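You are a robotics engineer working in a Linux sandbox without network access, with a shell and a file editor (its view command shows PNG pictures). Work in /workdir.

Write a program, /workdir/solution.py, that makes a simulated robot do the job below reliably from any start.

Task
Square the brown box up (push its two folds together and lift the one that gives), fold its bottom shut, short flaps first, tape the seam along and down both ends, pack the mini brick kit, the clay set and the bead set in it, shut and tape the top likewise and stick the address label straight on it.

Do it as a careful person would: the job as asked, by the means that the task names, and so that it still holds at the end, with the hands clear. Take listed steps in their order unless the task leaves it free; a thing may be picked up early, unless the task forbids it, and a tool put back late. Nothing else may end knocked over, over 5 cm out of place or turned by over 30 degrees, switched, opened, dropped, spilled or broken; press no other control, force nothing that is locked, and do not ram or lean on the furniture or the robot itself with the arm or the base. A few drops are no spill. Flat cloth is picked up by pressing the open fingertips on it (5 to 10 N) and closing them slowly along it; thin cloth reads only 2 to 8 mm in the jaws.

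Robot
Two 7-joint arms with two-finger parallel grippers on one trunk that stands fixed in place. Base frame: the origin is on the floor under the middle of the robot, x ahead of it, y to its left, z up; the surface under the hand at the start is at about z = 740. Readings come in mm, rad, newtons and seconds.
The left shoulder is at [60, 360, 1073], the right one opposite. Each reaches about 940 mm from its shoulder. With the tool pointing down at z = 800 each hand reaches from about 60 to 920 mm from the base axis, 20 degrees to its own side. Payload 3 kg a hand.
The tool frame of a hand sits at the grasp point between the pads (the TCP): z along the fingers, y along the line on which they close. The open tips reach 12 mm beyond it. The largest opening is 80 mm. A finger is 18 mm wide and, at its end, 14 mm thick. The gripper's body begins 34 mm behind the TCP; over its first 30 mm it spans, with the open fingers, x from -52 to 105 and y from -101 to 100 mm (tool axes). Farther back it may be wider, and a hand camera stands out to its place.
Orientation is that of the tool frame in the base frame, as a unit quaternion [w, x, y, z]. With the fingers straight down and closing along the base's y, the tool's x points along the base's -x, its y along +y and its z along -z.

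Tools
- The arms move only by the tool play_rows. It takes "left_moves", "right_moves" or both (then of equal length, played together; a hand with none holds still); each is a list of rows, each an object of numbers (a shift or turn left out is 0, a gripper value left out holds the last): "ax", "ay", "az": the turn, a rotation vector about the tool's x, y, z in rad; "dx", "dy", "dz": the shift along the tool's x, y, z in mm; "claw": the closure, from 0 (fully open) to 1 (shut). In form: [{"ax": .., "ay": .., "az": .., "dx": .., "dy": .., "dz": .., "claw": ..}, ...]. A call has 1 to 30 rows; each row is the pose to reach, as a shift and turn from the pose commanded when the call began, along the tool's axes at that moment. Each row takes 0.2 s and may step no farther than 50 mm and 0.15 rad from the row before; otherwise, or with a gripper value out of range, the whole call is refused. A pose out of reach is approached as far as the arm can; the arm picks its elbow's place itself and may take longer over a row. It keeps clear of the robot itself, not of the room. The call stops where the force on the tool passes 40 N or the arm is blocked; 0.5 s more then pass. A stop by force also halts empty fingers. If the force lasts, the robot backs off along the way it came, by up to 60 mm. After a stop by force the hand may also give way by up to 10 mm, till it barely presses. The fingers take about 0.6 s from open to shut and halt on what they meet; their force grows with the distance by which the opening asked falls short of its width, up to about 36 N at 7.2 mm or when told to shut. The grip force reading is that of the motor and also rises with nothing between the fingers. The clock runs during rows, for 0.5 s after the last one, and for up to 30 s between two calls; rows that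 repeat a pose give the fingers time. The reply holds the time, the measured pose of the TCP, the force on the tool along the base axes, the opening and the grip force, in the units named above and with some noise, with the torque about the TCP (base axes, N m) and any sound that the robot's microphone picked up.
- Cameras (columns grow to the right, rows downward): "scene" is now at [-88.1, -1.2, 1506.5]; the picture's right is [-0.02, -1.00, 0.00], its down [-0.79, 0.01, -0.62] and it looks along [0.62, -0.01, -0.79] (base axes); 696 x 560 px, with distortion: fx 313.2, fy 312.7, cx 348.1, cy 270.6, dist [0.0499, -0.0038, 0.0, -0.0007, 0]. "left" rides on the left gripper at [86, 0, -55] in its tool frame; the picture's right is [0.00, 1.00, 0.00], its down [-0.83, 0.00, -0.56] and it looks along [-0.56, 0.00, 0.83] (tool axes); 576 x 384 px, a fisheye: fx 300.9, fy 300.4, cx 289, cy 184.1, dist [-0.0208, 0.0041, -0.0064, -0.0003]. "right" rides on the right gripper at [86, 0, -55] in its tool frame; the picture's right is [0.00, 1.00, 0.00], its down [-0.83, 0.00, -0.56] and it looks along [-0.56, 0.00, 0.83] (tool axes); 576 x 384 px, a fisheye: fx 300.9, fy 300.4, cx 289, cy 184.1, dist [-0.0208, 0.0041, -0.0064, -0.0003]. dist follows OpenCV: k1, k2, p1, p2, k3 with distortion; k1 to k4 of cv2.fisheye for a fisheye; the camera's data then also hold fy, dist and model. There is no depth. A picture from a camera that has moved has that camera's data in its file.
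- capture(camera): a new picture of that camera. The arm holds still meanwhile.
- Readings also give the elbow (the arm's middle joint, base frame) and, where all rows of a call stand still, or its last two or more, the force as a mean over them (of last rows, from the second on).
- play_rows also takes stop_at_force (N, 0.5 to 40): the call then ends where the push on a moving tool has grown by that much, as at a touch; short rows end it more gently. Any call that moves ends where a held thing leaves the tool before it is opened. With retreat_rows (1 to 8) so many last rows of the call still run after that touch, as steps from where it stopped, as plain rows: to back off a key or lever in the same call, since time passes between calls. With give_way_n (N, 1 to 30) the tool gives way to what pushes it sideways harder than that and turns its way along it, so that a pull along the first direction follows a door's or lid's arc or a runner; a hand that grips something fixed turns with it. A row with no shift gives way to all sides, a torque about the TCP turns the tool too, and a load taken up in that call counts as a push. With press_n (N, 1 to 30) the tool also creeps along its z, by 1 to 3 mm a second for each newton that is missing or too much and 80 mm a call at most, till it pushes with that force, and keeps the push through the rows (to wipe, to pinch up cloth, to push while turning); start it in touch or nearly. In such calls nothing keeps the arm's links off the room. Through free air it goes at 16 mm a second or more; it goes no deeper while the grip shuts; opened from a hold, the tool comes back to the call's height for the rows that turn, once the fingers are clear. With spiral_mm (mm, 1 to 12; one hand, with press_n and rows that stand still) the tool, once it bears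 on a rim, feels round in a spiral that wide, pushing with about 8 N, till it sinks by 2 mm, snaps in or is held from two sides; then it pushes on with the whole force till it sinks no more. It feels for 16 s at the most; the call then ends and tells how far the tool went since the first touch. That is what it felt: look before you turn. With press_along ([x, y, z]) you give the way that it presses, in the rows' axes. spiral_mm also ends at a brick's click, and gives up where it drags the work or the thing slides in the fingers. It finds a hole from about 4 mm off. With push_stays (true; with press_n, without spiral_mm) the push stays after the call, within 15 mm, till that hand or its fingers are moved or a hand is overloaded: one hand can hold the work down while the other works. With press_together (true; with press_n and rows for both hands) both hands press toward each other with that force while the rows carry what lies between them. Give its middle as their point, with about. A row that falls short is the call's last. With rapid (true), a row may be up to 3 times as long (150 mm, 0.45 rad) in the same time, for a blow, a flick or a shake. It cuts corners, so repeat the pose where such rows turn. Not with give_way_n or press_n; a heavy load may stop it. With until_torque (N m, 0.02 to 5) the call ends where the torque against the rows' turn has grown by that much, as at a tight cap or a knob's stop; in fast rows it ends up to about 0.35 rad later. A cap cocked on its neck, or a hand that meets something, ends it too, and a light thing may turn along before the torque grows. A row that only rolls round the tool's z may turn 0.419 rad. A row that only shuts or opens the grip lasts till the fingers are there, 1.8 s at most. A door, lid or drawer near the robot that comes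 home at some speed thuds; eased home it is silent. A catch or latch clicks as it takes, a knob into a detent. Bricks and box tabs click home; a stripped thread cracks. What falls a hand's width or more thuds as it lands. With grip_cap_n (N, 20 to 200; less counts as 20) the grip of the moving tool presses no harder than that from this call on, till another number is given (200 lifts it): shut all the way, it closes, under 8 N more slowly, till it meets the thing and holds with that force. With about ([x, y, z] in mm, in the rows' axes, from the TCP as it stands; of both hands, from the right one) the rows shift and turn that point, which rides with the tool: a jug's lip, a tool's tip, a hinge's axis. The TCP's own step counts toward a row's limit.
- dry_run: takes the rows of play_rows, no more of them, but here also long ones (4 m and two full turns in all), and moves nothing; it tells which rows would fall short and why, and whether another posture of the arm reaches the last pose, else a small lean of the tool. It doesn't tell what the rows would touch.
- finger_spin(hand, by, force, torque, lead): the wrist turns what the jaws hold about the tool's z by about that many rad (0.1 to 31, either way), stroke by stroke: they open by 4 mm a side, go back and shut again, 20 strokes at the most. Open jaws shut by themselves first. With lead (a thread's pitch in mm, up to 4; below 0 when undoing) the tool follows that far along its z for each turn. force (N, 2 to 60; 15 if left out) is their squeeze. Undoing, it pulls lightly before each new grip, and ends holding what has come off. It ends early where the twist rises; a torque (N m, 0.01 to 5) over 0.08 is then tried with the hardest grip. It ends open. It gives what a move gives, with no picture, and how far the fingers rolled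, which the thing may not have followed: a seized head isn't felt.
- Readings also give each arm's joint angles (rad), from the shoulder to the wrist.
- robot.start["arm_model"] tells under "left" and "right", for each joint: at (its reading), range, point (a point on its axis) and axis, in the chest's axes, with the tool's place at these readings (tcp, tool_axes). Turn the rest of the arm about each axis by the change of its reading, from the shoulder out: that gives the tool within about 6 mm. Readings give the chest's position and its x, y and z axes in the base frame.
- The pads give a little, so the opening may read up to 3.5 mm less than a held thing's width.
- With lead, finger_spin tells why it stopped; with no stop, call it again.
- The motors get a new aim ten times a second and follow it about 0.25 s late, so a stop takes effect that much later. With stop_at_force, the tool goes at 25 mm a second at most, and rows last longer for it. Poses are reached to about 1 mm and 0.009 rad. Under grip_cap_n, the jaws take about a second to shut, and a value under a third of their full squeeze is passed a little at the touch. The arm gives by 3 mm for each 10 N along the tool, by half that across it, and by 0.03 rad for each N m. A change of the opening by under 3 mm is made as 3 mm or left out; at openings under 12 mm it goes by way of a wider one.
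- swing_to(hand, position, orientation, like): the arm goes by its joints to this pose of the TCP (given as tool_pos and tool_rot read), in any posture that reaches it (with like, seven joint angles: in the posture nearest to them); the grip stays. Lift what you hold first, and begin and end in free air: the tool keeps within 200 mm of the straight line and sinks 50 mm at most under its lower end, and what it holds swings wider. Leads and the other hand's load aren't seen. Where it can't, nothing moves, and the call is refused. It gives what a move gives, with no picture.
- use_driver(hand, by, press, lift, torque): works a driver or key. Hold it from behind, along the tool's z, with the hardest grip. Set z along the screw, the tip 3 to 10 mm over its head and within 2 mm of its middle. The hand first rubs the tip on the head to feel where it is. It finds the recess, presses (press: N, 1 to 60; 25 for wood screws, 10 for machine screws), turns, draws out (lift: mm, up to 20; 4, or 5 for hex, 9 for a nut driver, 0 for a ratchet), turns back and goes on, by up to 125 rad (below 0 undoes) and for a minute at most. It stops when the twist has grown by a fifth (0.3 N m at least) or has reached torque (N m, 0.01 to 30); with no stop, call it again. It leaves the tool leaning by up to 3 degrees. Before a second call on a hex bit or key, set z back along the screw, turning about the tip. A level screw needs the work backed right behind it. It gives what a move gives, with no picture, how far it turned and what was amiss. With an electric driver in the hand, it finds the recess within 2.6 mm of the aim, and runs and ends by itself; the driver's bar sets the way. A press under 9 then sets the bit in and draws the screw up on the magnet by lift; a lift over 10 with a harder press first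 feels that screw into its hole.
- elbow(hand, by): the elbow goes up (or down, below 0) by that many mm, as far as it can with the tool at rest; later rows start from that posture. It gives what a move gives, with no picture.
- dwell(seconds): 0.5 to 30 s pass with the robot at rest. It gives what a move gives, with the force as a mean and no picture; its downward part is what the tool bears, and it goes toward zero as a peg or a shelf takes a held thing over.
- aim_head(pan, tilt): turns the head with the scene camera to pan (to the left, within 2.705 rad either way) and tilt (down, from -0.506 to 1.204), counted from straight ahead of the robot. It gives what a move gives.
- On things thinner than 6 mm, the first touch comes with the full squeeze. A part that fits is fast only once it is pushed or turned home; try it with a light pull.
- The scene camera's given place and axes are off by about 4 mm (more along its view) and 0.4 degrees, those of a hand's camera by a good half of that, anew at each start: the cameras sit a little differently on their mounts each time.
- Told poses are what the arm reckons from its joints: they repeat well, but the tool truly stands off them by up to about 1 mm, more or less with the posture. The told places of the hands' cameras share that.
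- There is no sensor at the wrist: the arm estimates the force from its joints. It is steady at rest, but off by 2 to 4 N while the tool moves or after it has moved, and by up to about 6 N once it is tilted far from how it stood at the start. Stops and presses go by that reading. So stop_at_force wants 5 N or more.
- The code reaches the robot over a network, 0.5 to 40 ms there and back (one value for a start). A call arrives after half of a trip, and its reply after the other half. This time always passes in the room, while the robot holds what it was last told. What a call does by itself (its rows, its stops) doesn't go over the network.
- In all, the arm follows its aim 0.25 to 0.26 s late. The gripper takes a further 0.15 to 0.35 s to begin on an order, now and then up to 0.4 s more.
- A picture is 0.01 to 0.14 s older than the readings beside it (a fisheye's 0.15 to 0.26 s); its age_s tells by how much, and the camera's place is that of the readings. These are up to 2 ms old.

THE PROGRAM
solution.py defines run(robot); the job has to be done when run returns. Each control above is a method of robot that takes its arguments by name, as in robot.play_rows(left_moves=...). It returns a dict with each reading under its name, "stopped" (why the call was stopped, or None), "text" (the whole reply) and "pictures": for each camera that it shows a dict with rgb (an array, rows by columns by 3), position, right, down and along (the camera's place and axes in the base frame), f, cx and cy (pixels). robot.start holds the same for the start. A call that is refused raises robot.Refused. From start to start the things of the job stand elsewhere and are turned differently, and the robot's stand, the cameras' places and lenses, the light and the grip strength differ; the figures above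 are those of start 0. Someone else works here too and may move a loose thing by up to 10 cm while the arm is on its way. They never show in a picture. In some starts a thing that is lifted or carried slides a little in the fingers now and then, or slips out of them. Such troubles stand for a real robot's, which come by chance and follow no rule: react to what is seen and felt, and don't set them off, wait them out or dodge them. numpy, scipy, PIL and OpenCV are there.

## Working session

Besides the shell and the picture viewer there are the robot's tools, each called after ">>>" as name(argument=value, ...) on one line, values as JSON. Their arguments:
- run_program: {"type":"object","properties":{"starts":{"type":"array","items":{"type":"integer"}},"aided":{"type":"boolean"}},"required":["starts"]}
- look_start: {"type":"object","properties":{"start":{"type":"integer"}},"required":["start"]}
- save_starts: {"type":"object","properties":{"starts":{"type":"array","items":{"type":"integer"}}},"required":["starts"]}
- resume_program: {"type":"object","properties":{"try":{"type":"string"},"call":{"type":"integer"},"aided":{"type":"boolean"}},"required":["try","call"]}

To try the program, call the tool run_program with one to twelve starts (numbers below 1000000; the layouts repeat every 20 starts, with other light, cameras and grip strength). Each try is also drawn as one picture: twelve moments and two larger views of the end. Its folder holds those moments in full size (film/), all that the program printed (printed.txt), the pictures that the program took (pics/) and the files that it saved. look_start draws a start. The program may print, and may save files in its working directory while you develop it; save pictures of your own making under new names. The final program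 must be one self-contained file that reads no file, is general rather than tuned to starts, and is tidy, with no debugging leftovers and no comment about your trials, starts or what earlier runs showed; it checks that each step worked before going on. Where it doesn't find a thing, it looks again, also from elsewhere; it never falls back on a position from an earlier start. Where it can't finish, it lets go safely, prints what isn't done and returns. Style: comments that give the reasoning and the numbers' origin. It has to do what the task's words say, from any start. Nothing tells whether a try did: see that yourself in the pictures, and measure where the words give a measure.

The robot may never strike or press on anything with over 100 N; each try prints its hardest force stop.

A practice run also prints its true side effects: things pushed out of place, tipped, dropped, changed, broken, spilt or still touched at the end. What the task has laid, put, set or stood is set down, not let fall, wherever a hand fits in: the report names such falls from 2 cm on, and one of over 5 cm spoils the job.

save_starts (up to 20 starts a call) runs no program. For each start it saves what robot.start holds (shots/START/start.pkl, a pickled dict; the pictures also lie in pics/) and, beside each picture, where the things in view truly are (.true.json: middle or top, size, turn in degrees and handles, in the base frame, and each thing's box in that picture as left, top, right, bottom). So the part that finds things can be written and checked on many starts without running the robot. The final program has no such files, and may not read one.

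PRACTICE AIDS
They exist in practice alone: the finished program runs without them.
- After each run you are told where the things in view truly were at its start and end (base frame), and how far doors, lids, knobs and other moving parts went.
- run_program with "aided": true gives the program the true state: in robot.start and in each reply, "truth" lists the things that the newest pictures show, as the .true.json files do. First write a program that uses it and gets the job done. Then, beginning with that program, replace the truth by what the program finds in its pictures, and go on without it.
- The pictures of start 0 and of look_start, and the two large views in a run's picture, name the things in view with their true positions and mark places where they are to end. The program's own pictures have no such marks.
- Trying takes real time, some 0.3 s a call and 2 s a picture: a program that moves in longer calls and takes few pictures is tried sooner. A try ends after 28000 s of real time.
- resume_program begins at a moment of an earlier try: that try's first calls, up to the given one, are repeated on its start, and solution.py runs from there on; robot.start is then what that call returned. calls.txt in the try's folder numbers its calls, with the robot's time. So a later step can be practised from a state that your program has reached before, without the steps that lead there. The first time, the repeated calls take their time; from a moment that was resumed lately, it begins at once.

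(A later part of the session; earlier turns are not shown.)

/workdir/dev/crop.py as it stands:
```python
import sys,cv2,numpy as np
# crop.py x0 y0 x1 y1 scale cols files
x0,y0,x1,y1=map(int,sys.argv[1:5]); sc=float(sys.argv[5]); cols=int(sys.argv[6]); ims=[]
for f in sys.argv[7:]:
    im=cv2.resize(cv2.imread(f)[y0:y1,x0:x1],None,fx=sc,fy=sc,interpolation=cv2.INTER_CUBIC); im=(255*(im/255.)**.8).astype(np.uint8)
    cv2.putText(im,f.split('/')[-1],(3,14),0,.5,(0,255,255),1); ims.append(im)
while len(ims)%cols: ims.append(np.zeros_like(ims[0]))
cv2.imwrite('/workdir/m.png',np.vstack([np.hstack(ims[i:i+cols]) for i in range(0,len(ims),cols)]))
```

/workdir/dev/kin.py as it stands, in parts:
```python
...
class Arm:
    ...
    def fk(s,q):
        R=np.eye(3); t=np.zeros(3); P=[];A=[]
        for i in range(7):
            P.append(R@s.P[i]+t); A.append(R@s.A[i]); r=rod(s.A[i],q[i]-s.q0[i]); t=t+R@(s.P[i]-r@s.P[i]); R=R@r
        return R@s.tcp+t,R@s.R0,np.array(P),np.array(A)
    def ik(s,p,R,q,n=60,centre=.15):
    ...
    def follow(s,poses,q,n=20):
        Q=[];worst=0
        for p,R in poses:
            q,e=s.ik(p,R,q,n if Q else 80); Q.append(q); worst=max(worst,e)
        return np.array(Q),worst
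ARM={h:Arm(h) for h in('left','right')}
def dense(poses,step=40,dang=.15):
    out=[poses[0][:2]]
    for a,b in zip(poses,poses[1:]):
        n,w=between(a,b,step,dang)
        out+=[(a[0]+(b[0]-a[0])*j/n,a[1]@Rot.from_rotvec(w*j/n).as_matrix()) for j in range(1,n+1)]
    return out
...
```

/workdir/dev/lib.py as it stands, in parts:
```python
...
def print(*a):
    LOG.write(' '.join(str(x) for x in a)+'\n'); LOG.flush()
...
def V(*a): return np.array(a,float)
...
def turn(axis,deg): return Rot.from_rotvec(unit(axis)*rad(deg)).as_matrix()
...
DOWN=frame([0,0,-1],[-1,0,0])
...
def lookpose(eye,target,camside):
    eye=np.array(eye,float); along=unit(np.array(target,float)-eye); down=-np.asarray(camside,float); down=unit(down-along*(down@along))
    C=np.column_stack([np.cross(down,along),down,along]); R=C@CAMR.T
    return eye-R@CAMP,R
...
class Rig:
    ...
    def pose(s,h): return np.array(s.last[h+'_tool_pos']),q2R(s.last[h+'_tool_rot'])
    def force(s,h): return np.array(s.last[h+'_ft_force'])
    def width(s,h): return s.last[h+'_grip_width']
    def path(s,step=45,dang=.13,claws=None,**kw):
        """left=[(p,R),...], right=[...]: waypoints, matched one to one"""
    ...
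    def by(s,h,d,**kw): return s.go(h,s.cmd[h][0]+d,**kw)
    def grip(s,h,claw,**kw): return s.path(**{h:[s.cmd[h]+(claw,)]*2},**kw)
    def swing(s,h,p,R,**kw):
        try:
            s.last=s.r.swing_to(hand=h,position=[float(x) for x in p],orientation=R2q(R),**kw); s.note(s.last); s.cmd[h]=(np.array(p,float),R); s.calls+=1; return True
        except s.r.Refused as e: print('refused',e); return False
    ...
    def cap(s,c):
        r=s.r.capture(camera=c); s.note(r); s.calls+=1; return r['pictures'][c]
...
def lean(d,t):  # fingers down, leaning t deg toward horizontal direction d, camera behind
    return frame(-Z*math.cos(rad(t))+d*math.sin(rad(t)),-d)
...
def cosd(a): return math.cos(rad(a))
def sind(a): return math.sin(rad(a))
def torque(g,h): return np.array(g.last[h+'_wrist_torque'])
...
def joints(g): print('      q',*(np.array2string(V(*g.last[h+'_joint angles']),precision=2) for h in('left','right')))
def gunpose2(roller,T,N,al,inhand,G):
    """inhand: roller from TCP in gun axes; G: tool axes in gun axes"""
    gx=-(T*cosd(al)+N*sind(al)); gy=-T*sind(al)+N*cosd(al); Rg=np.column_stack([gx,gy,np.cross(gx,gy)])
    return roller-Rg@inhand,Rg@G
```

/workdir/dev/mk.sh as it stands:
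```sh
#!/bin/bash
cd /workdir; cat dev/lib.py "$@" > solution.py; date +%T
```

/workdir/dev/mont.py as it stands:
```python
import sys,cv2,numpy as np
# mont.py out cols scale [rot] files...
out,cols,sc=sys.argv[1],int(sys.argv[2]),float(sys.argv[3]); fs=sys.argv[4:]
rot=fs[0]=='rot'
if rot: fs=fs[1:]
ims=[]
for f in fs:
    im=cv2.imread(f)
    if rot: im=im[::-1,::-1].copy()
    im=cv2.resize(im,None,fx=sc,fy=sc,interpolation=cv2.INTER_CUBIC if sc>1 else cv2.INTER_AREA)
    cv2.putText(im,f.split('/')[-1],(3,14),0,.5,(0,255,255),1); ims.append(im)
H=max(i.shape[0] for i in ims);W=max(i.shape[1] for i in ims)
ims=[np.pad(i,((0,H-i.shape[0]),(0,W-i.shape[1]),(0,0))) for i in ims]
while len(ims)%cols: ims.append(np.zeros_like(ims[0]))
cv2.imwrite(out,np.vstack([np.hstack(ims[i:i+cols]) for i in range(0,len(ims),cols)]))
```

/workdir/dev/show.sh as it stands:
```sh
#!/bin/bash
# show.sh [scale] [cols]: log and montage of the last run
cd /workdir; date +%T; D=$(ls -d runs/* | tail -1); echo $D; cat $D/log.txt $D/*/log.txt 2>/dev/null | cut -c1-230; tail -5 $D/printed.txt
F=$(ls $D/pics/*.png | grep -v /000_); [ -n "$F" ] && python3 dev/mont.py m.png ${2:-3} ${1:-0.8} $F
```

```bash
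cd /workdir; dev/show.sh 0.7 3
```

```text
19:23:03
runs/016_start7
[1] t=130.8  | l p[ 471    8 1065] F[ 0.2 -0.6  0.6] w80.1 | r p[ 471 -388 1065] F[-0.1 -0.9 -0.9] w80.1
      box [378.0, -171.0, 876.0] -90.0 90 bbf=0 btf=0 bw=91 fbf=0 lbf=98 ltf=1 lw=89 rbf=96 rtf=-0 rw=89
[ 465.5 -173.5  876. ] [0. 1. 0.] [ 0.  0. -1.] [ 1. -0.  0.]
   SHORT left [ 7.2 18.1 74.8] 0.2401678126113856 [0.469, 1.162, 1.105, 0.433, -0.721, 1.923, -1.974]
   SHORT right [ -8.7 -16.2  69.2] 0.024059874260571244 [0.538, -0.848, 0.066, 2.899, -0.18, 0.827, 0.702]
   # 3 ['left hand out of reach, approached as far as the arm can: row 12 (row 12: the arm is stretched; short by 11.0 ']
[4] t=138.1 ready | l p[ 580 -156 1070] F[-1.8 -1.2  0.4] w64.0 | r p[ 350 -189 1064] F[-0.3 -0.1  0.7] w64.0
      box [378.0, -171.0, 876.0] -90.0 90 bbf=0 btf=0 bw=91 fbf=0 ftf=1 lbf=98 ltf=1 lw=89 rbf=96 rtf=-0 rw=89
      q [ 0.47  1.16  1.1   0.44 -0.72  1.92 -1.97] [ 0.54 -0.85  0.07  2.9  -0.18  0.83  0.7 ]
[5] t=142.2 (10, 57) | l p[ 557 -173  992] F[-1.2 -2.3  0.5] w64.0 | r p[ 374 -174  992] F[ 0.1 -0.4 -0.5] w64.0
      box [388.0, -171.0, 876.0] -91.0 90 bbf=19 btf=3 bw=92 fbf=2 ftf=1 lbf=98 ltf=-1 lw=88 rbf=96 rtf=-0 rw=88
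[6] t=143.7 (28, 46) | l p[ 541 -173  982] F[ 5.8 -2.   0.8] w64.0 | r p[ 391 -173  984] F[-7.6 -2.5  6.9] w64.0
      box [392.0, -171.0, 876.0] -90.0 90 bbf=40 btf=4 bw=92 fbf=16 ftf=-0 lbf=98 ltf=-1 lw=88 rbf=96 rtf=-0 rw=88
[7] t=145.4 (42, 25) | l p[ 526 -173  963] F[0.8 2.5 5.4] w64.0 | r p[ 406 -172  966] F[-1.1  0.  11.9] w64.0
      box [391.0, -171.0, 876.0] -90.0 90 bbf=63 btf=4 bw=92 fbf=45 ftf=-0 lbf=98 ltf=-1 lw=88 rbf=96 rtf=-0 rw=88
[8] t=146.7 (46, 8) | l p[ 520 -173  947] F[-1.9  1.2  8.6] w64.0 | r p[ 412 -172  950] F[ 2.2 -0.6 14.6] w64.0
      box [391.0, -171.0, 876.0] -90.0 90 bbf=84 btf=4 bw=92 fbf=69 ftf=-0 lbf=98 ltf=-1 lw=88 rbf=96 rtf=-0 rw=88
[9] t=147.6 (46, 1) | l p[ 519 -173  943] F[-5.1  3.1 17. ] w64.0 | r p[ 413 -172  946] F[ 4.9 -3.7 18.9] w64.0
      box [391.0, -171.0, 876.0] -90.0 90 bbf=90 btf=4 bw=92 fbf=81 ftf=-0 lbf=98 ltf=-1 lw=88 rbf=96 rtf=-0 rw=88
   SHORT left [-22.6   0.9 -40.5] 0.0033852787915171958 [0.517, 1.203, 0.986, 0.436, -0.614, 1.897, -2.204]
   SHORT right [ 17.9   0.1 -33. ] 0.006914333917423292 [0.503, -0.721, 0.122, 2.92, -0.192, 0.661, 0.74]
   # 11 ['left hand out of reach, approached as far as the arm can: row 12 (row 12: the arm is stretched; short by 9.0 m']
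[11] t=150.7 released | l p[ 564 -173 1025] F[-2.2 -2.2  0.7] w64.0 | r p[ 362 -173 1032] F[ 0.7  0.4 -1. ] w64.0
      box [392.0, -172.0, 876.0] -90.0 90 bbf=45 btf=4 bw=92 fbf=39 ftf=0 lbf=98 ltf=-1 lw=88 rbf=96 rtf=1 rw=88
[13] t=155.2  | l p[ 479 -106  986] F[-1.7  0.   3.3] w80.1 | r p[ 419 -481 1049] F[ 0.  -0.2 -0.2] w48.0
      box [391.0, -172.0, 876.0] -90.0 90 bbf=46 btf=4 bw=92 fbf=47 ftf=0 lbf=98 ltf=-1 lw=88 rbf=96 rtf=1 rw=88
[14] t=157.2  | l p[ 480 -106  951] F[-0.2 -2.2 11.9] w79.4 | r p[ 419 -481 1049] F[-0.4 -0.8 -1.1] w48.0
      box [390.0, -172.0, 876.0] -90.0 90 bbf=78 btf=3 bw=92 fbf=79 ftf=1 lbf=98 ltf=-1 lw=88 rbf=96 rtf=1 rw=88
[15] t=157.9  | l p[ 481 -106  948] F[-0.5 -1.7 13.4] w79.4 | r p[ 419 -481 1049] F[-0.4 -0.7 -1.2] w48.0
      box [391.0, -172.0, 876.0] -90.0 90 bbf=80 btf=3 bw=92 fbf=81 ftf=1 lbf=98 ltf=-1 lw=88 rbf=96 rtf=1 rw=88
[16] t=158.6  | l p[ 480 -106  947] F[ 1.  -1.4 13.2] w79.4 | r p[ 419 -481 1049] F[-0.3 -0.4 -0.7] w48.0
      box [390.0, -172.0, 876.0] -90.0 90 bbf=82 btf=3 bw=92 fbf=83 ftf=1 lbf=98 ltf=-1 lw=88 rbf=96 rtf=1 rw=88
[17] t=159.3  | l p[ 480 -106  946] F[ 0.6 -1.3 13.7] w79.2 | r p[ 419 -481 1049] F[ 0.  -0.4 -0.6] w48.0
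      box [391.0, -172.0, 876.0] -90.0 90 bbf=84 btf=3 bw=92 fbf=85 ftf=1 lbf=98 ltf=-1 lw=88 rbf=96 rtf=1 rw=88
[18] t=160.0  | l p[ 480 -106  944] F[ 1.1 -1.3 14.2] w79.2 | r p[ 419 -481 1049] F[ 0.2 -0.4 -0.6] w48.0
      box [391.0, -172.0, 876.0] -90.0 90 bbf=86 btf=3 bw=92 fbf=87 ftf=1 lbf=98 ltf=-1 lw=88 rbf=96 rtf=1 rw=88
[19] t=160.7  | l p[ 480 -106  942] F[ 1.9  0.1 14.9] w79.0 | r p[ 419 -481 1049] F[ 0.2 -0.4 -0.5] w48.0
      box [391.0, -172.0, 876.0] -90.0 90 bbf=88 btf=3 bw=92 fbf=89 ftf=1 lbf=98 ltf=-1 lw=88 rbf=96 rtf=1 rw=88
[20] t=161.4  | l p[ 481 -106  941] F[-0.3 -0.2 16. ] w79.0 | r p[ 419 -481 1049] F[ 0.2 -0.3 -0.7] w48.0
      box [391.0, -172.0, 876.0] -90.0 90 bbf=90 btf=4 bw=92 fbf=90 ftf=1 lbf=98 ltf=-1 lw=88 rbf=96 rtf=1 rw=88
[21] t=162.1  | l p[ 481 -106  941] F[-0.8  1.  20.3] w79.0 | r p[ 419 -480 1049] F[ 0.1 -0.3 -0.6] w48.0
      box [391.0, -172.0, 876.0] -90.0 90 bbf=90 btf=4 bw=92 fbf=90 ftf=1 lbf=98 ltf=-1 lw=88 rbf=96 rtf=1 rw=88
[22] t=162.8  | l p[ 481 -106  940] F[-1.3  2.3 25.1] w79.0 | r p[ 419 -480 1049] F[ 0.3 -0.6 -0.7] w48.0
      box [391.0, -172.0, 876.0] -90.0 90 bbf=90 btf=4 bw=92 fbf=90 ftf=1 lbf=98 ltf=-1 lw=88 rbf=96 rtf=1 rw=88
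[24] t=168.7 at handle | l p[ 481 -106  940] F[-3.   4.2 26.8] w79.2 | r p[ 436 -620  773] F[ 0.2 -0.7  1.4] w48.0
      box [391.0, -172.0, 876.0] -90.0 90 bbf=90 btf=4 bw=92 fbf=90 ftf=0 lbf=98 ltf=-1 lw=88 rbf=96 rtf=1 rw=88
      q [ 0.05  0.56  0.88  1.87 -0.53  0.95 -0.41] [ 0.92 -1.31 -2.08  2.46 -1.85  0.53 -3.05]
[26] t=172.7 lift | l p[ 481 -106  940] F[-2.6  4.2 25.5] w79.2 | r p[ 436 -620  924] F[-0.3 -0.3 -4.1] w22.0
      box [391.0, -172.0, 876.0] -90.0 90 bbf=90 btf=4 bw=92 fbf=90 ftf=0 lbf=98 ltf=-1 lw=88 rbf=96 rtf=1 rw=88
   SHORT right [ -4.6 -19.  -12.5] 0.3379245344892221 [0.744, -0.853, -1.34, 2.639, -2.857, 0.042, -3.639]
   # 28 ['right hand out of reach, approached as far as the arm can: row 19 (row 19: joint 5, 7 at its end (1 is at the ']
[28] t=177.1 poised | l p[ 481 -107  940] F[-1.9  2.4 26.4] w79.2 | r p[ 467 -474 1021] F[-0.5 -1.7 -5.6] w22.0
      box [391.0, -172.0, 876.0] -90.0 90 bbf=90 btf=4 bw=92 fbf=90 ftf=0 lbf=98 ltf=-1 lw=88 rbf=96 rtf=1 rw=88
      q [ 0.05  0.56  0.88  1.87 -0.53  0.94 -0.41] [ 0.74 -0.85 -1.34  2.64 -2.86  0.04 -3.64]
```

View /workdir/m.png

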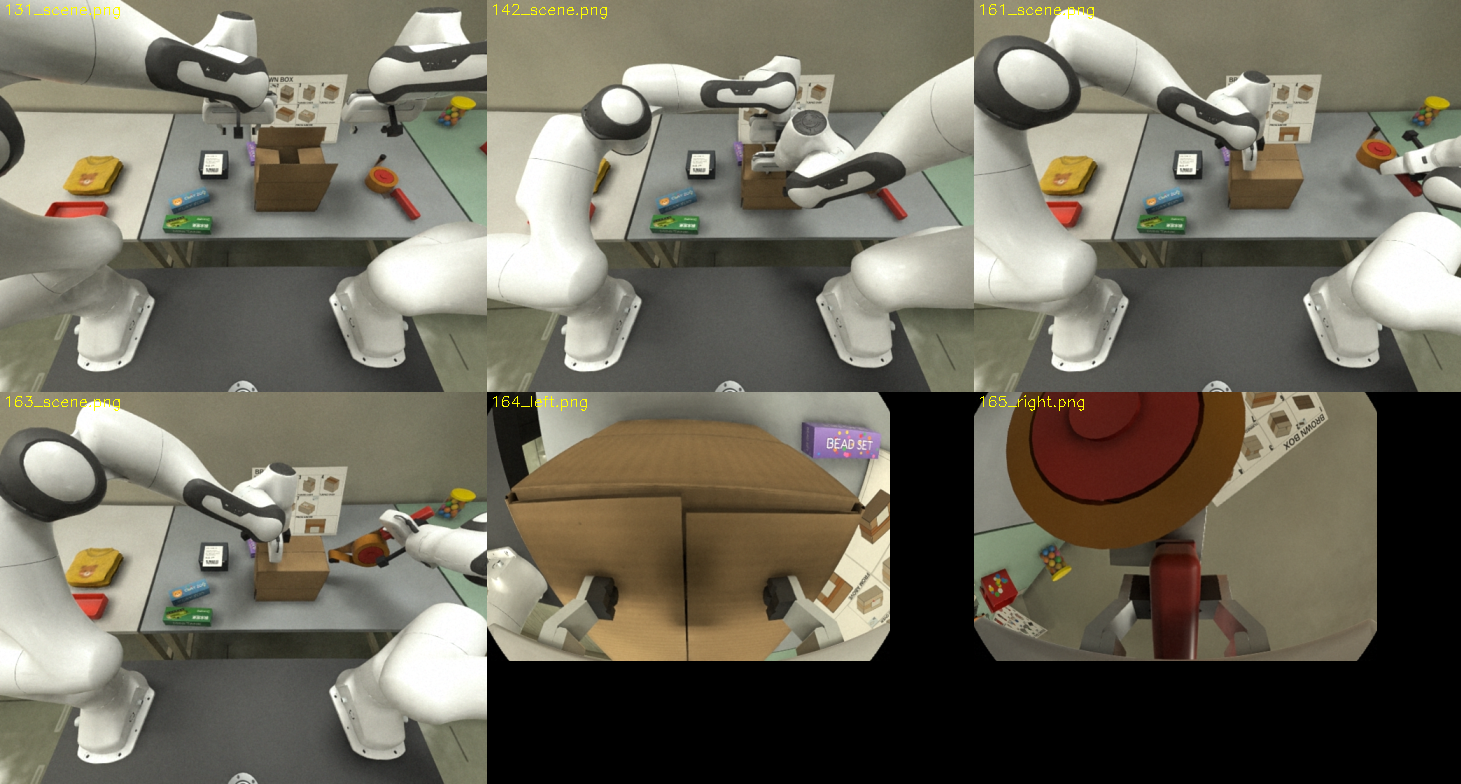

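```bash
cd /workdir; cat >> dev/kin.py <<'E'
_rng=np.random.default_rng(0)
def best(h,poses,seeds=8,show=3,tag=''):
    a=ARM[h]; D=dense(poses,50,.17); out=[]
    for k in range(seeds):
        q=a.q0 if k==0 else a.lo+(a.hi-a.lo)*(.5+.4*_rng.uniform(-1,1,7))
        q,e=a.ik(*D[0],q,100)
        if e>1: continue
        Q,e=a.follow(D,q,25); m=np.minimum(Q-a.lo,a.hi-Q).min(0); el=min(a.fk(q)[2][3][2] for q in Q)
        if e<3 and np.abs(np.diff(Q,axis=0)).max()<.6 and el>950: out.append((m.min(),m.argmin(),el,Q[0],Q[-1],Q))
    out.sort(key=lambda o:-o[0])
    with np.printoptions(precision=2):
        for b in out[:show]: print(tag,f'{b[0]:.2f} j{b[1]+1} el {b[2]:.0f}',b[3],b[4])
    if not out and show: print(tag,'none')
    return out
E
cat > /tmp/k.py <<'E'
import sys; sys.path.insert(0,'/workdir/dev')
from kin import *
c=V(478.5,-175.5,876); u=Y
G=V(479,-596,769); Rg=turn(Z,10); W=lambda x,y,z:G+Rg@V(x,y,z)
for name,GR in(('f30',DOWN@turn(Z,180)@turn(Y,30)),('0',DOWN),('15',DOWN@turn(Y,-15))):
    IH=V(186.5,-33.5,-6)
    P=lambda a,b,al:gunpose2(c+u*a+Z*(52.75+b),u,Z,al,IH,GR)
    tape=[P(-170,-50,115),P(-136,12,115),P(0,12,90),P(136,12,45),P(136,-55,30),P(136,-55,55)]
    best('right',tape,16,2,name+' tape')
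    best('right',[(W(-45,-17,0),Rg@GR),(W(-45,-17,250),Rg@GR)]+tape,16,2,name+' all')
    best('right',[(W(-45,-17,0),Rg@GR),(W(-45,-17,250),Rg@GR)],16,4,name+' pick')
E
time python3 /tmp/k.py
```

```text
f30 tape 0.21 j4 el 1195 [-0.09 -0.5  -0.19  2.83  2.03  0.43 -1.9 ] [-0.72 -1.03  1.58  2.33 -0.19  0.45  0.86]
f30 tape 0.10 j4 el 1179 [ 1.8   0.98 -2.11  2.93  2.14  1.21 -1.43] [ 1.42  0.1  -0.4   2.22 -1.36  1.1   1.54]
f30 all 0.19 j4 el 1195 [-0.47  0.42 -0.12  2.43  1.84  0.41  0.62] [-0.72 -1.03  1.58  2.33 -0.19  0.45  0.86]
f30 all 0.19 j4 el 1195 [-1.71  0.86  1.08  2.52  1.04 -0.31  0.98] [-0.72 -1.03  1.58  2.33 -0.19  0.45  0.86]
f30 pick 0.39 j7 el 1182 [ 1.11 -1.07 -2.21  2.41 -1.83  0.27 -2.92] [ 0.63 -1.23 -1.35  2.59 -1.15  0.87 -3.26]
f30 pick 0.39 j7 el 1182 [ 1.11 -1.07 -2.21  2.41 -1.83  0.27 -2.92] [ 0.63 -1.23 -1.35  2.59 -1.15  0.87 -3.26]
f30 pick 0.39 j7 el 1182 [ 1.11 -1.07 -2.21  2.41 -1.83  0.27 -2.92] [ 0.63 -1.23 -1.35  2.59 -1.15  0.87 -3.26]
f30 pick 0.39 j7 el 1182 [ 1.11 -1.07 -2.21  2.41 -1.82  0.27 -2.92] [ 0.63 -1.23 -1.35  2.59 -1.15  0.87 -3.26]
0 tape none
0 all none
0 pick 0.58 j4 el 1207 [ 1.24 -1.03 -2.01  2.37 -1.44  0.9   0.12] [ 0.67 -0.58 -1.2   2.4  -0.62  1.07 -0.31]
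0 pick 0.51 j4 el 1305 [ 0.23  0.57 -0.68  2.42  0.95  0.43 -1.45] [ 0.41 -0.36 -0.98  2.42 -0.37  0.96 -0.5 ]
0 pick 0.51 j4 el 1306 [ 0.21  0.56 -0.67  2.42  0.94  0.42 -1.45] [ 0.4  -0.36 -0.98  2.43 -0.36  0.95 -0.5 ]
0 pick 0.51 j4 el 1314 [ 0.09  0.51 -0.56  2.44  0.82  0.37 -1.37] [ 0.29 -0.31 -0.87  2.43 -0.3   0.94 -0.55]
15 tape 0.14 j4 el 1081 [ 0.77 -1.52 -1.66  2.8  -2.71  0.34 -1.57] [ 0.75  0.09  0.29  2.32 -1.72  1.18 -1.38]
15 tape 0.14 j4 el 1081 [ 0.77 -1.52 -1.66  2.8  -2.71  0.34 -1.57] [ 0.75  0.09  0.29  2.32 -1.72  1.18 -1.38]
15 all 0.12 j5 el 1081 [ 1.12 -1.06 -2.07  2.43 -1.61  0.62  0.14] [ 0.75  0.09  0.29  2.32 -1.72  1.18 -1.38]
15 all 0.12 j5 el 1081 [ 1.12 -1.06 -2.07  2.43 -1.61  0.62  0.14] [ 0.75  0.09  0.29  2.32 -1.72  1.18 -1.38]
15 pick 0.48 j4 el 1167 [-2.38 -1.18  1.92  2.45  1.85  1.13 -1.92] [-1.5  -0.4   0.84  2.53  0.69  0.82 -1.32]
15 pick 0.47 j4 el 1192 [ 1.12 -1.06 -2.07  2.43 -1.61  0.62  0.14] [ 0.55 -0.72 -1.2   2.53 -0.68  0.82 -0.33]
15 pick 0.40 j4 el 1229 [-1.47  0.59  0.58  2.48 -1.09  0.08 -0.08] [-2.4   1.13  1.85  2.48 -1.06  1.12 -0.08]
15 pick 0.40 j4 el 1229 [-1.47  0.59  0.58  2.48 -1.09  0.08 -0.08] [-2.4   1.13  1.85  2.48 -1.06  1.12 -0.08]
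real	0m12.053s
user	0m12.097s
sys	0m0.079s
```

```bash
cd /workdir; grep -n -E "^(118|119|120|121) " runs/016_start7/calls.txt; cat > dev/e9.py <<'E'
def run(robot):
    g=Rig(robot); c=V(478.5,-175.5,876); u=Y
    G=V(479,-596,769); Rg=turn(Z,10); W=lambda x,y,z:G+Rg@V(x,y,z); GR=DOWN@turn(Z,180)@turn(Y,30)
    g.swing('right',W(-90,-17,140),Rg@GR,like=[-.4,.2,-.2,2.45,1.6,.4,.6]); joints(g)
    g.path(right=[(W(-65,-17,40),Rg@GR,.4),(W(-45,-17,6),Rg@GR,.4)],step=15); g.say('at handle'); joints(g)
    g.grip('right',1); g.by('right',V(0,0,200),step=15); g.say('lift')
    IH=V(186.5,-33.5,-6)
    P=lambda a,b,al:gunpose2(c+u*a+Z*(52.75+b),u,Z,al,IH,GR)
    g.path(right=[P(-170,-50,120)]); g.say('poised'); joints(g); g.cap('scene')
    def say(t):
        print(t,'F',g.force('right')-f0,'L',g.force('left'),'tq',np.array2string(torque(g,'right'),precision=2),'w',g.width('right'),'err',g.pose('right')[0]-g.cmd['right'][0])
    g.path(right=[P(-145,-50,120)],step=10); f0=g.force('right'); a=-145
    while a<-120:
        a+=2; g.path(right=[P(a,-50,120)]); say(a)
        if (g.force('right')-f0)[1]<-6: break
    g.cap('scene')
    for b in(-40,-25,-10,0):
        g.path(right=[P(a,b,120)],step=5); say(f'b {b}')
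    g.cap('scene')
    r=-123.5-a
    for t in(30,60,90):
        g.path(right=[P(-123.5-r*cosd(t),r*sind(t),120)],step=5); say(f'corner {t}')
    for a in(-100,-70,-40):
        g.path(right=[P(a,r,115)],step=8); say(f'a {a}')
    g.cap('scene'); joints(g); g.say()
E
dev/mk.sh dev/e9.py
```

```text
118:118 161.4 s play_rows
119:119 162.1 s play_rows
120:120 162.8 s play_rows
121:121 166.2 s play_rows
19:24:01
```

>>> resume_program(try="runs/016_start7", call=120, aided=true)

```text
start 7: the program ran to its end; ended at 197 s after 28 calls; force stops 1, the hardest at 42 N; side effects: order box back bottom is still touched; order box front bottom is still touched; order gun is still touched; picture: runs/017_start7/film.png
truly, at the start (base frame, mm): brown box middle [470.0, -155.0, 742.0], turned -90.0 degrees; mini brick kit middle [314.0, 197.0, 760.0], turned 87.0 degrees; brown box inside top [425.0, -155.0, 828.0], turned -90.0 degrees; clay set middle [426.0, 196.0, 760.0], turned -67.0 degrees; bead set middle [692.0, -53.0, 757.0], turned 8.0 degrees; address label middle [570.0, 120.0, 815.0], turned -90.0 degrees; label feeder middle [596.0, 120.0, 777.0], turned -90.0 degrees; brown box back top flap middle [564.0, -325.0, 752.0], turned to 0.0 degrees (shut 90.0, open 0.0); brown box front top flap middle [564.0, -155.0, 742.0], turned to 0.0 degrees (shut 90.0, open 0.0); brown box left top flap middle [560.0, -120.0, 749.0], turned to 0.0 degrees (shut 90.0, open 0.0); brown box back wall middle [470.0, -325.0, 752.0], turned to 178.0 degrees (shut 90.0, open 0.0); brown box left wall middle [470.0, -120.0, 749.0], turned to 2.0 degrees (shut 90.0, open 0.0); brown box back bottom flap middle [376.0, -325.0, 752.0], turned to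 0.0 degrees (shut 90.0, open 0.0); brown box front bottom flap middle [376.0, -155.0, 742.0], turned to 0.0 degrees (shut 90.0, open 0.0); brown box left bottom flap middle [380.0, -120.0, 749.0], turned to 0.0 degrees (shut 90.0, open 0.0); box leaflet middle [869.0, -260.0, 873.0], turned -90.0 degrees
truly, at the end (base frame, mm): brown box middle [393.0, -160.0, 876.0], turned -90.0 degrees; mini brick kit middle [314.0, 197.0, 760.0], turned 87.0 degrees; brown box inside top [480.0, -161.0, 921.0], turned -90.0 degrees; clay set middle [424.0, 208.0, 760.0], turned -66.0 degrees; bead set middle [692.0, -53.0, 757.0], turned 8.0 degrees; address label middle [570.0, 120.0, 815.0], turned -90.0 degrees; brown box left bottom flap middle [479.0, -84.0, 917.0], turned to 97.5 degrees (shut 90.0, open 0.0); brown box front bottom flap middle [436.0, -160.0, 927.0], turned to 90.4 degrees (shut 90.0, open 0.0); red tape gun middle [476.0, -319.0, 1044.0], turned 97.0 degrees; brown box back bottom flap middle [523.0, -167.0, 927.0], turned to 90.4 degrees (shut 90.0, open 0.0); brown box left wall middle [481.0, -42.0, 876.0], turned to 88.0 degrees (shut 90.0, open 0.0); brown box back wall middle [566.0, -167.0, 876.0], turned to 92.0 degrees (shut 90.0, open 0.0); brown box right bottom flap middle [480.0, -242.0, 919.0], turned to 95.8 degrees (shut 90.0, open 0.0); brown box left top flap middle [481.0, -41.0, 786.0], turned to -0.6 degrees (shut 90.0, open 0.0); brown box back top flap middle [563.0, -167.0, 783.0], turned to 4.1 degrees (shut 90.0, open 0.0); brown box front top flap middle [393.0, -160.0, 783.0], turned to 0.0 degrees (shut 90.0, open 0.0)
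truly, parts that move: brown box back top flap turns from 90 (shut) to 0 (open) degrees: 0 at the start, 0 to 4.3 on the way, 4.1 at the end; brown box front top flap turns from 90 (shut) to 0 (open) degrees: 0 at the start, -0.4 to 1.3 on the way, 0 at the end; brown box left top flap turns from 90 (shut) to 0 (open) degrees: 0 at the start, -0.6 to 1.1 on the way, -0.6 at the end; brown box back wall turns from 90 (shut) to 0 (open) degrees: 178 at the start, 91.3 to 178 on the way, 92 at the end; brown box left wall turns from 90 (shut) to 0 (open) degrees: 2 at the start, 2 to 88.7 on the way, 88 at the end; brown box back bottom flap turns from 90 (shut) to 0 (open) degrees: 0 at the start, 0 to 90.4 on the way, 90.4 at the end; brown box front bottom flap turns from 90 (shut) to 0 (open) degrees: 0 at the start, 0 to 90.5 on the way, 90.4 at the end; brown box left bottom flap turns from 90 (shut) to 0 (open) degrees: 0 at the start, 0 to 97.9 on the way, 97.5 at the end
```

```bash
cd /workdir; dev/show.sh 0.7 3; python3 dev/crop.py 300 130 600 330 2.2 2 $(ls $(ls -d runs/*|tail -1)/pics/*scene.png | grep -v /000_)
```

```text
19:27:05
runs/017_start7
      q [ 0.05  0.56  0.88  1.87 -0.53  0.95 -0.41] [-0.73 -0.09  0.04  2.71  1.19  0.43  1.2 ]
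[2] t=169.5 at handle | l p[ 481 -106  940] F[-0.9  3.1 24.3] w79.2 | r p[ 437 -621  775] F[-0.8 -1.7 -0.1] w48.0
      box [391.0, -172.0, 876.0] -90.0 90 bbf=90 btf=4 bw=92 fbf=90 ftf=0 lbf=98 ltf=-1 lw=88 rbf=96 rw=88
      q [ 0.05  0.56  0.88  1.87 -0.53  0.94 -0.41] [-0.67  0.41  0.08  2.43  1.8   0.34  0.61]
[4] t=174.6 lift | l p[ 481 -106  940] F[-0.5  3.4 23.9] w79.2 | r p[ 437 -620  975] F[ 0.6 -1.6 -4.9] w22.0
      box [391.0, -172.0, 876.0] -90.0 90 bbf=90 btf=4 bw=92 fbf=90 ftf=0 lbf=98 ltf=-1 lw=88 rbf=96 rw=88
[5] t=179.4 poised | l p[ 481 -106  940] F[-0.7  3.1 24.5] w79.2 | r p[ 472 -468 1023] F[ 0.2 -1.6 -5. ] w22.0
      box [391.0, -172.0, 876.0] -90.0 90 bbf=90 btf=4 bw=92 fbf=90 ftf=0 lbf=98 ltf=-1 lw=88 rbf=96 rw=88
      q [ 0.05  0.56  0.88  1.87 -0.53  0.94 -0.41] [-0.59 -0.47  0.22  2.85  1.98  0.72 -1.72]
-143 F [-0.2 -0.2 -0.6] L [-0.1  2.7 24.6] tq [-0.11 -0.12 -0.2 ] w 22.0 err [-0.2  0.1 -0.3]
-141 F [-1.7 -0.5  0.2] L [-0.1  2.6 24.5] tq [-0.12 -0.16 -0.21] w 22.0 err [-0.5  0.5  0.6]
-139 F [-0.9 -0.2 -0.2] L [ 0.2  2.3 24. ] tq [-0.12 -0.12 -0.22] w 22.0 err [-0.7 -0.1  0.5]
-137 F [-0.9  0.  -0.1] L [-0.3  2.9 24.8] tq [-0.15 -0.07 -0.19] w 22.0 err [ 0.1 -0.  -0.2]
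-135 F [-1.4 -0.2 -0.1] L [-0.4  2.9 24.9] tq [-0.32 -0.08 -0.32] w 22.0 err [-0.2 -0.4 -0. ]
-133 F [-0.2 -3.   0.2] L [-0.2  2.6 24.5] tq [-0.5  -0.08 -0.32] w 22.0 err [-0.7 -1.3  0.9]
   # 14 ['heard: rip']
-131 F [-0.2 -4.6  0.1] L [-0.1  2.9 24.6] tq [-0.74 -0.1  -0.27] w 22.0 err [-1.1 -1.7  0.4]
-129 F [-0.9 -6.4 -0.8] L [-0.2  3.  24.5] tq [-0.95 -0.09 -0.26] w 22.0 err [-0.9 -2.5  0.1]
b -40 F [-0.8 -4.8 -1. ] L [-0.1  3.3 24.8] tq [-0.95 -0.03 -0.35] w 22.0 err [-1.2 -2.1 -0.2]
   # 18 ['heard: rip']
b -25 F [-0.6 -4.7 -1.9] L [ 0.4  2.2 23. ] tq [-1.03 -0.09 -0.39] w 22.0 err [-1.1 -2.3 -0. ]
   # 19 ['heard: rip']
b -10 F [-0.7 -4.5 -0.6] L [-0.1  3.2 24.6] tq [-1.03  0.02 -0.32] w 22.0 err [-0.4 -1.7  0.2]
b 0 F [-1.1 -5.7  0.1] L [-0.5  3.3 25.1] tq [-0.99 -0.09 -0.21] w 22.0 err [-1.2 -1.7 -0. ]
   # 22 ['heard: rip']
corner 30 F [-2.1 -4.1  2.5] L [-0.1  2.8 24.4] tq [-0.81 -0.07 -0.35] w 22.0 err [-0.5 -2.5  0.7]
corner 60 F [-1.  -5.2  3.6] L [-0.3  2.9 24.6] tq [-0.6  -0.12 -0.3 ] w 22.0 err [-0.6 -2.3  1.5]
corner 90 F [-0.6 -8.1  4.2] L [ 0.2  2.5 24.2] tq [-0.95 -0.14 -0.36] w 22.0 err [-1.2 -2.7  2.6]
a -100 F [ -1.9 -21.4  26.5] L [ 1.9  4.6 23.8] tq [-1.32 -0.27 -0.46] w 23.8 err [-2.5 -8.  10.1]
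   # 26 ['heard: rip', 'stopped in row 3 (right hand): the force on the tool passed its limit at 42 N (the readings are from after the']
a -70 F [-1.   0.7 -1.1] L [-1.6  0.1  2.4] tq [-0.25 -0.13 -0.21] w 22.0 err [0. 0. 0.]
   # 27 ['heard: rip']
a -40 F [-1.8 -2.3  8.5] L [-2.4 -0.6  2.3] tq [ 0.77 -0.27 -0.03] w 22.0 err [-1.   0.3  3.1]
      q [ 0.05  0.56  0.87  1.87 -0.53  0.95 -0.41] [-0.34 -0.75  0.55  2.85  2.17  0.37 -1.41]
[28] t=197.0  | l p[ 482 -106  940] F[-2.4 -0.6  2.3] w79.9 | r p[ 472 -324 1092] F[-0.2 -3.5  3.3] w22.0
      box [393.0, -160.0, 876.0] -90.0 90 bbf=90 btf=4 bw=92 fbf=90 ftf=0 lbf=98 ltf=-1 lw=88 rbf=96 rw=88
```

View /workdir/m.png

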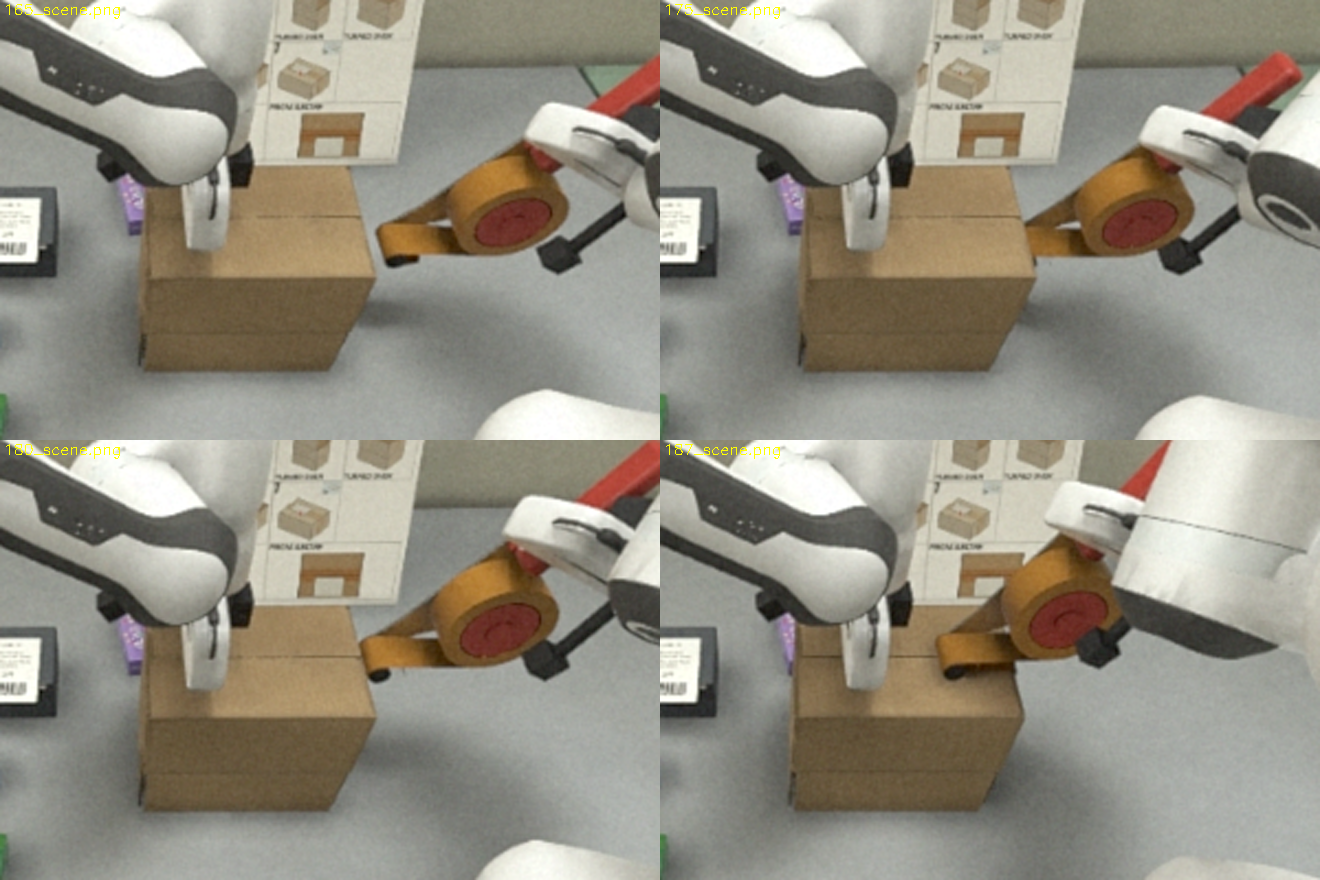

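```bash
cd /workdir; sed -n '138,143p' runs/017_start7/calls.txt; cat > dev/e10.py <<'E'
def run(robot):
    g=Rig(robot); c=V(478.5,-175.5,876); u=Y; GR=DOWN@turn(Z,180)@turn(Y,30)
    IH=V(186.5,-33.5,-6); f0=V(0,-1.6,-5)
    P=lambda a,b,al:gunpose2(c+u*a+Z*(52.75+b),u,Z,al,IH,GR)
    def say(t):
        print(t,'F',g.force('right')-f0,'L',g.force('left'),'tq',np.array2string(torque(g,'right'),precision=2),'w',g.width('right'),'err',g.pose('right')[0]-g.cmd['right'][0])
    for t in(30,60,90):
        g.path(right=[P(-123.5-9*cosd(t),11*sind(t),120-t/4)],step=5); say(f'corner {t}')
    b=11
    def roll(a,al):
        nonlocal b
        g.path(right=[P(a,b,al)],step=8); say(f'a {a} b {b:.1f}'); b+=np.clip(((g.force('right')-f0)[2]-7)*.3,-2,2)
    roll(-110,90); roll(-80,90); roll(-50,95)
    g.by('left',V(0,30,30),step=10)
    p,R=lookpose(V(560,170,900),c+u*123+Z*20,-X)
    g.path(left=[(V(520,100,1050),g.cmd['left'][1])]); g.cap('scene'); g.say()
    g.path(left=[(V(560,330,1000),lean(-Y,20))])
    roll(0,75); roll(50,60); roll(90,50); roll(118,45); g.cap('scene'); g.say(); joints(g)
    for t in(20,45,70,90):
        g.path(right=[P(123.5+11*sind(t),b*cosd(t),40-t/9)],step=5); say(f'corner {t}')
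    for b in(-15,-35,-55):
        g.path(right=[P(133,b,30)],step=5); say(f'b {b}')
    g.cap('scene'); g.cap('left'); g.say()
    for al in(40,48,55,62,70):
        g.path(right=[P(136,-56,al)],step=8); say(f'al {al}')
    g.path(right=[P(150,-70,70)],step=5); say('pull'); g.cap('scene'); g.say()
E
dev/mk.sh dev/e10.py
```

```text
138 188.2 s play_rows
139 189.3 s play_rows
140 190.2 s play_rows
141 190.2 s capture
142 191.0 s play_rows
143 191.7 s play_rows
19:28:28
```

>>> resume_program(try="runs/017_start7", call=140, aided=true)

```text
start 7: the program crashed; ended at 214 s after 18 calls; force stops 0; side effects: order gun is still touched; picture: runs/018_start7/film.png
truly, at the start (base frame, mm): brown box middle [470.0, -155.0, 742.0], turned -90.0 degrees; mini brick kit middle [314.0, 197.0, 760.0], turned 87.0 degrees; brown box inside top [425.0, -155.0, 828.0], turned -90.0 degrees; clay set middle [426.0, 196.0, 760.0], turned -67.0 degrees; bead set middle [692.0, -53.0, 757.0], turned 8.0 degrees; address label middle [570.0, 120.0, 815.0], turned -90.0 degrees; label feeder middle [596.0, 120.0, 777.0], turned -90.0 degrees; brown box back top flap middle [564.0, -325.0, 752.0], turned to 0.0 degrees (shut 90.0, open 0.0); brown box front top flap middle [564.0, -155.0, 742.0], turned to 0.0 degrees (shut 90.0, open 0.0); brown box left top flap middle [560.0, -120.0, 749.0], turned to 0.0 degrees (shut 90.0, open 0.0); brown box back wall middle [470.0, -325.0, 752.0], turned to 178.0 degrees (shut 90.0, open 0.0); brown box left wall middle [470.0, -120.0, 749.0], turned to 2.0 degrees (shut 90.0, open 0.0); brown box back bottom flap middle [376.0, -325.0, 752.0], turned to 0.0 degrees (shut 90.0, open 0.0); brown box front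 bottom flap middle [376.0, -155.0, 742.0], turned to 0.0 degrees (shut 90.0, open 0.0); brown box left bottom flap middle [380.0, -120.0, 749.0], turned to 0.0 degrees (shut 90.0, open 0.0); box leaflet middle [869.0, -260.0, 873.0], turned -90.0 degrees
truly, at the end (base frame, mm): brown box middle [392.0, -160.0, 876.0], turned -90.0 degrees; mini brick kit middle [314.0, 197.0, 760.0], turned 87.0 degrees; brown box inside top [479.0, -161.0, 921.0], turned -90.0 degrees; clay set middle [424.0, 208.0, 760.0], turned -66.0 degrees; bead set middle [692.0, -53.0, 757.0], turned 8.0 degrees; address label middle [570.0, 120.0, 815.0], turned -90.0 degrees; red tape gun middle [482.0, -88.0, 1086.0], turned -87.0 degrees; brown box left bottom flap middle [478.0, -85.0, 917.0], turned to 97.5 degrees (shut 90.0, open 0.0); brown box front bottom flap middle [435.0, -161.0, 927.0], turned to 90.5 degrees (shut 90.0, open 0.0); brown box back bottom flap middle [522.0, -168.0, 927.0], turned to 90.4 degrees (shut 90.0, open 0.0); brown box left wall middle [480.0, -42.0, 876.0], turned to 87.7 degrees (shut 90.0, open 0.0); brown box right bottom flap middle [480.0, -243.0, 919.0], turned to 95.8 degrees (shut 90.0, open 0.0); brown box back wall middle [566.0, -168.0, 876.0], turned to 92.3 degrees (shut 90.0, open 0.0); label feeder middle [596.0, 120.0, 777.0], turned -90.0 degrees; brown box left top flap middle [480.0, -42.0, 786.0], turned to -0.6 degrees (shut 90.0, open 0.0); brown box right wall middle [478.0, -286.0, 876.0], turned to 87.7 degrees (shut 90.0, open 0.0)
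truly, parts that move: brown box back top flap turns from 90 (shut) to 0 (open) degrees: 0 at the start, 0 to 0 on the way, 0 at the end; brown box front top flap turns from 90 (shut) to 0 (open) degrees: 0 at the start, 0 to 1 on the way, 1 at the end; brown box left top flap turns from 90 (shut) to 0 (open) degrees: 0 at the start, -0.6 to 0 on the way, -0.6 at the end; brown box back wall turns from 90 (shut) to 0 (open) degrees: 178 at the start, 92.3 to 178 on the way, 92.3 at the end; brown box left wall turns from 90 (shut) to 0 (open) degrees: 2 at the start, 2 to 87.7 on the way, 87.7 at the end; brown box back bottom flap turns from 90 (shut) to 0 (open) degrees: 0 at the start, 0 to 90.4 on the way, 90.4 at the end; brown box front bottom flap turns from 90 (shut) to 0 (open) degrees: 0 at the start, 0 to 90.5 on the way, 90.5 at the end; brown box left bottom flap turns from 90 (shut) to 0 (open) degrees: 0 at the start, 0 to 97.5 on the way, 97.5 at the end
Traceback (most recent call last):
  File "solution.py", line 170, in run
    g.path(right=[P(123.5+11*sind(t),b*cosd(t),40-t/9)],step=5); say(f'corner {t}')
    ~~~~~~^^^^^^^^^^^^^^^^^^^^^^^^^^^^^^^^^^^^^^^^^^^^^^^^^^^^^
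  File "solution.py", line 79, in path
    s.last=s.r.play_rows(**args,**kw); s.note(s.last); s.calls+=1
           ~~~~~~~~~~~~~^^^^^^^^^^^^^
Refused: row 1 steps farther than a row can; nothing moved
```

```bash
cd /workdir; dev/show.sh 0.7 3; python3 dev/crop.py 220 110 520 310 2.2 2 $(ls $(ls -d runs/*|tail -1)/pics/*scene.png | grep -v /000_)
```

```text
19:31:26
runs/018_start7
   # 1 ['heard: rip']
corner 30 F [ 1.  -1.3  0.6] L [ 0.   2.9 24.4] tq [-0.34 -0.09 -0.18] w 22.0 err [1.1 0.6 1.2]
corner 60 F [ 0.4  0.5 -0.6] L [-0.4  1.3 23.4] tq [-0.15 -0.01 -0.22] w 22.0 err [0.5 1.1 1.2]
corner 90 F [ 0.2  0.4 -0.1] L [-0.6  2.4 24.6] tq [-0.11 -0.08 -0.19] w 22.0 err [0.2 0.4 2.1]
a -110 b 11.0 F [ 0.1  0.3 -0.7] L [ 0.7  3.5 23.5] tq [ 0.02 -0.15 -0.05] w 22.0 err [0.7 0.5 2.5]
a -80 b 9.0 F [ 1.3 -0.1  1.1] L [ 0.8  3.2 23.8] tq [ 0.03  0.1  -0.08] w 22.0 err [0.5 0.5 3. ]
a -50 b 7.2 F [ 0.8 -1.2  1.2] L [ 0.8  3.8 24. ] tq [-0.01  0.11 -0.1 ] w 22.0 err [0.9 1.3 3.9]
[9] t=202.1  | l p[ 519  100 1040] F[-0.4 -2.  -0.2] w80.1 | r p[ 474 -274 1122] F[-0.3  0.  -4.7] w22.0
      box [389.0, -160.0, 876.0] -90.0 90 bbf=90 bw=92 fbf=90 ftf=1 lbf=98 ltf=-1 lw=88 rbf=96 rw=88
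   # 11 ['heard: snap, rip, rip']
a 0 b 5.5 F [-0.8  1.6  1.9] L [-0.1  0.3  0.6] tq [-0.06 -0.09 -0.18] w 22.0 err [-0.5  0.8  6.7]
   # 12 ['heard: rip, rip']
a 50 b 4.0 F [ 0.7 -0.6  8.6] L [ 0.  -0.7  2.2] tq [-0.44  0.21 -0.22] w 22.0 err [ 0.3 -1.   8.2]
   SHORT right [  0.7 -71.   21.6] 0.18907202591517253 [-0.922, -0.85, 1.593, 1.99, 2.845, -0.583, -2.293]
   # 13 ['right hand out of reach, approached as far as the arm can: row 1 (row 1: joint 5, 6 at its end (1 is at the sh']
a 90 b 4.4 F [ 0.2 -0.3  8.5] L [ 0.2 -0.7  2.1] tq [-0.49  0.17 -0.25] w 22.0 err [0. 0. 0.]
   SHORT right [   0.8 -107.2   28.5] 0.2550126655797716 [-0.934, -0.864, 1.613, 1.976, 2.836, -0.588, -2.292]
   # 14 ['right hand out of reach, approached as far as the arm can: row 2 (row 2: joint 5, 6 at its end (1 is at the sh']
a 118 b 4.9 F [ 0.7 -0.5 13.1] L [ 0.3 -0.3  2.9] tq [-0.83  0.32 -0.25] w 22.0 err [0. 0. 0.]
[15] t=212.0  | l p[558 330 991] F[ 0.3 -0.3  2.9] w80.1 | r p[ 473  -56 1118] F[ 0.7 -2.1  8.1] w22.0
      box [391.0, -160.0, 876.0] -90.0 90 bbf=90 bw=92 fbf=90 ftf=1 lbf=98 ltf=-1 lw=88 rbf=96 rtf=1 rw=88
      q [-0.64 -0.03  0.61  2.33  0.47  0.9  -1.91] [-0.93 -0.86  1.61  1.98  2.84 -0.59 -2.29]
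   SHORT right [   0.9 -131.4   40.6] 0.3655087880949706 [-0.937, -0.876, 1.621, 1.97, 2.829, -0.586, -2.292]
   # 16 ['right hand out of reach, approached as far as the arm can: row 2 (row 2: joint 5, 6 at its end (1 is at the sh']
corner 20 F [ 1.1  0.3 14.7] L [ 0.1 -0.4  2. ] tq [-0.93  0.18 -0.21] w 22.0 err [0. 0. 0.]
   SHORT right [   1.4 -133.6   45.2] 0.3805105190286173 [-0.949, -0.876, 1.639, 1.957, 2.822, -0.593, -2.299]
   # 17 ['right hand out of reach, approached as far as the arm can: row 2 (row 2: joint 5, 6 at its end (1 is at the sh']
           ~~~~~~~~~~~~^^
Refused: row 1 steps farther than a row can; nothing moved
```

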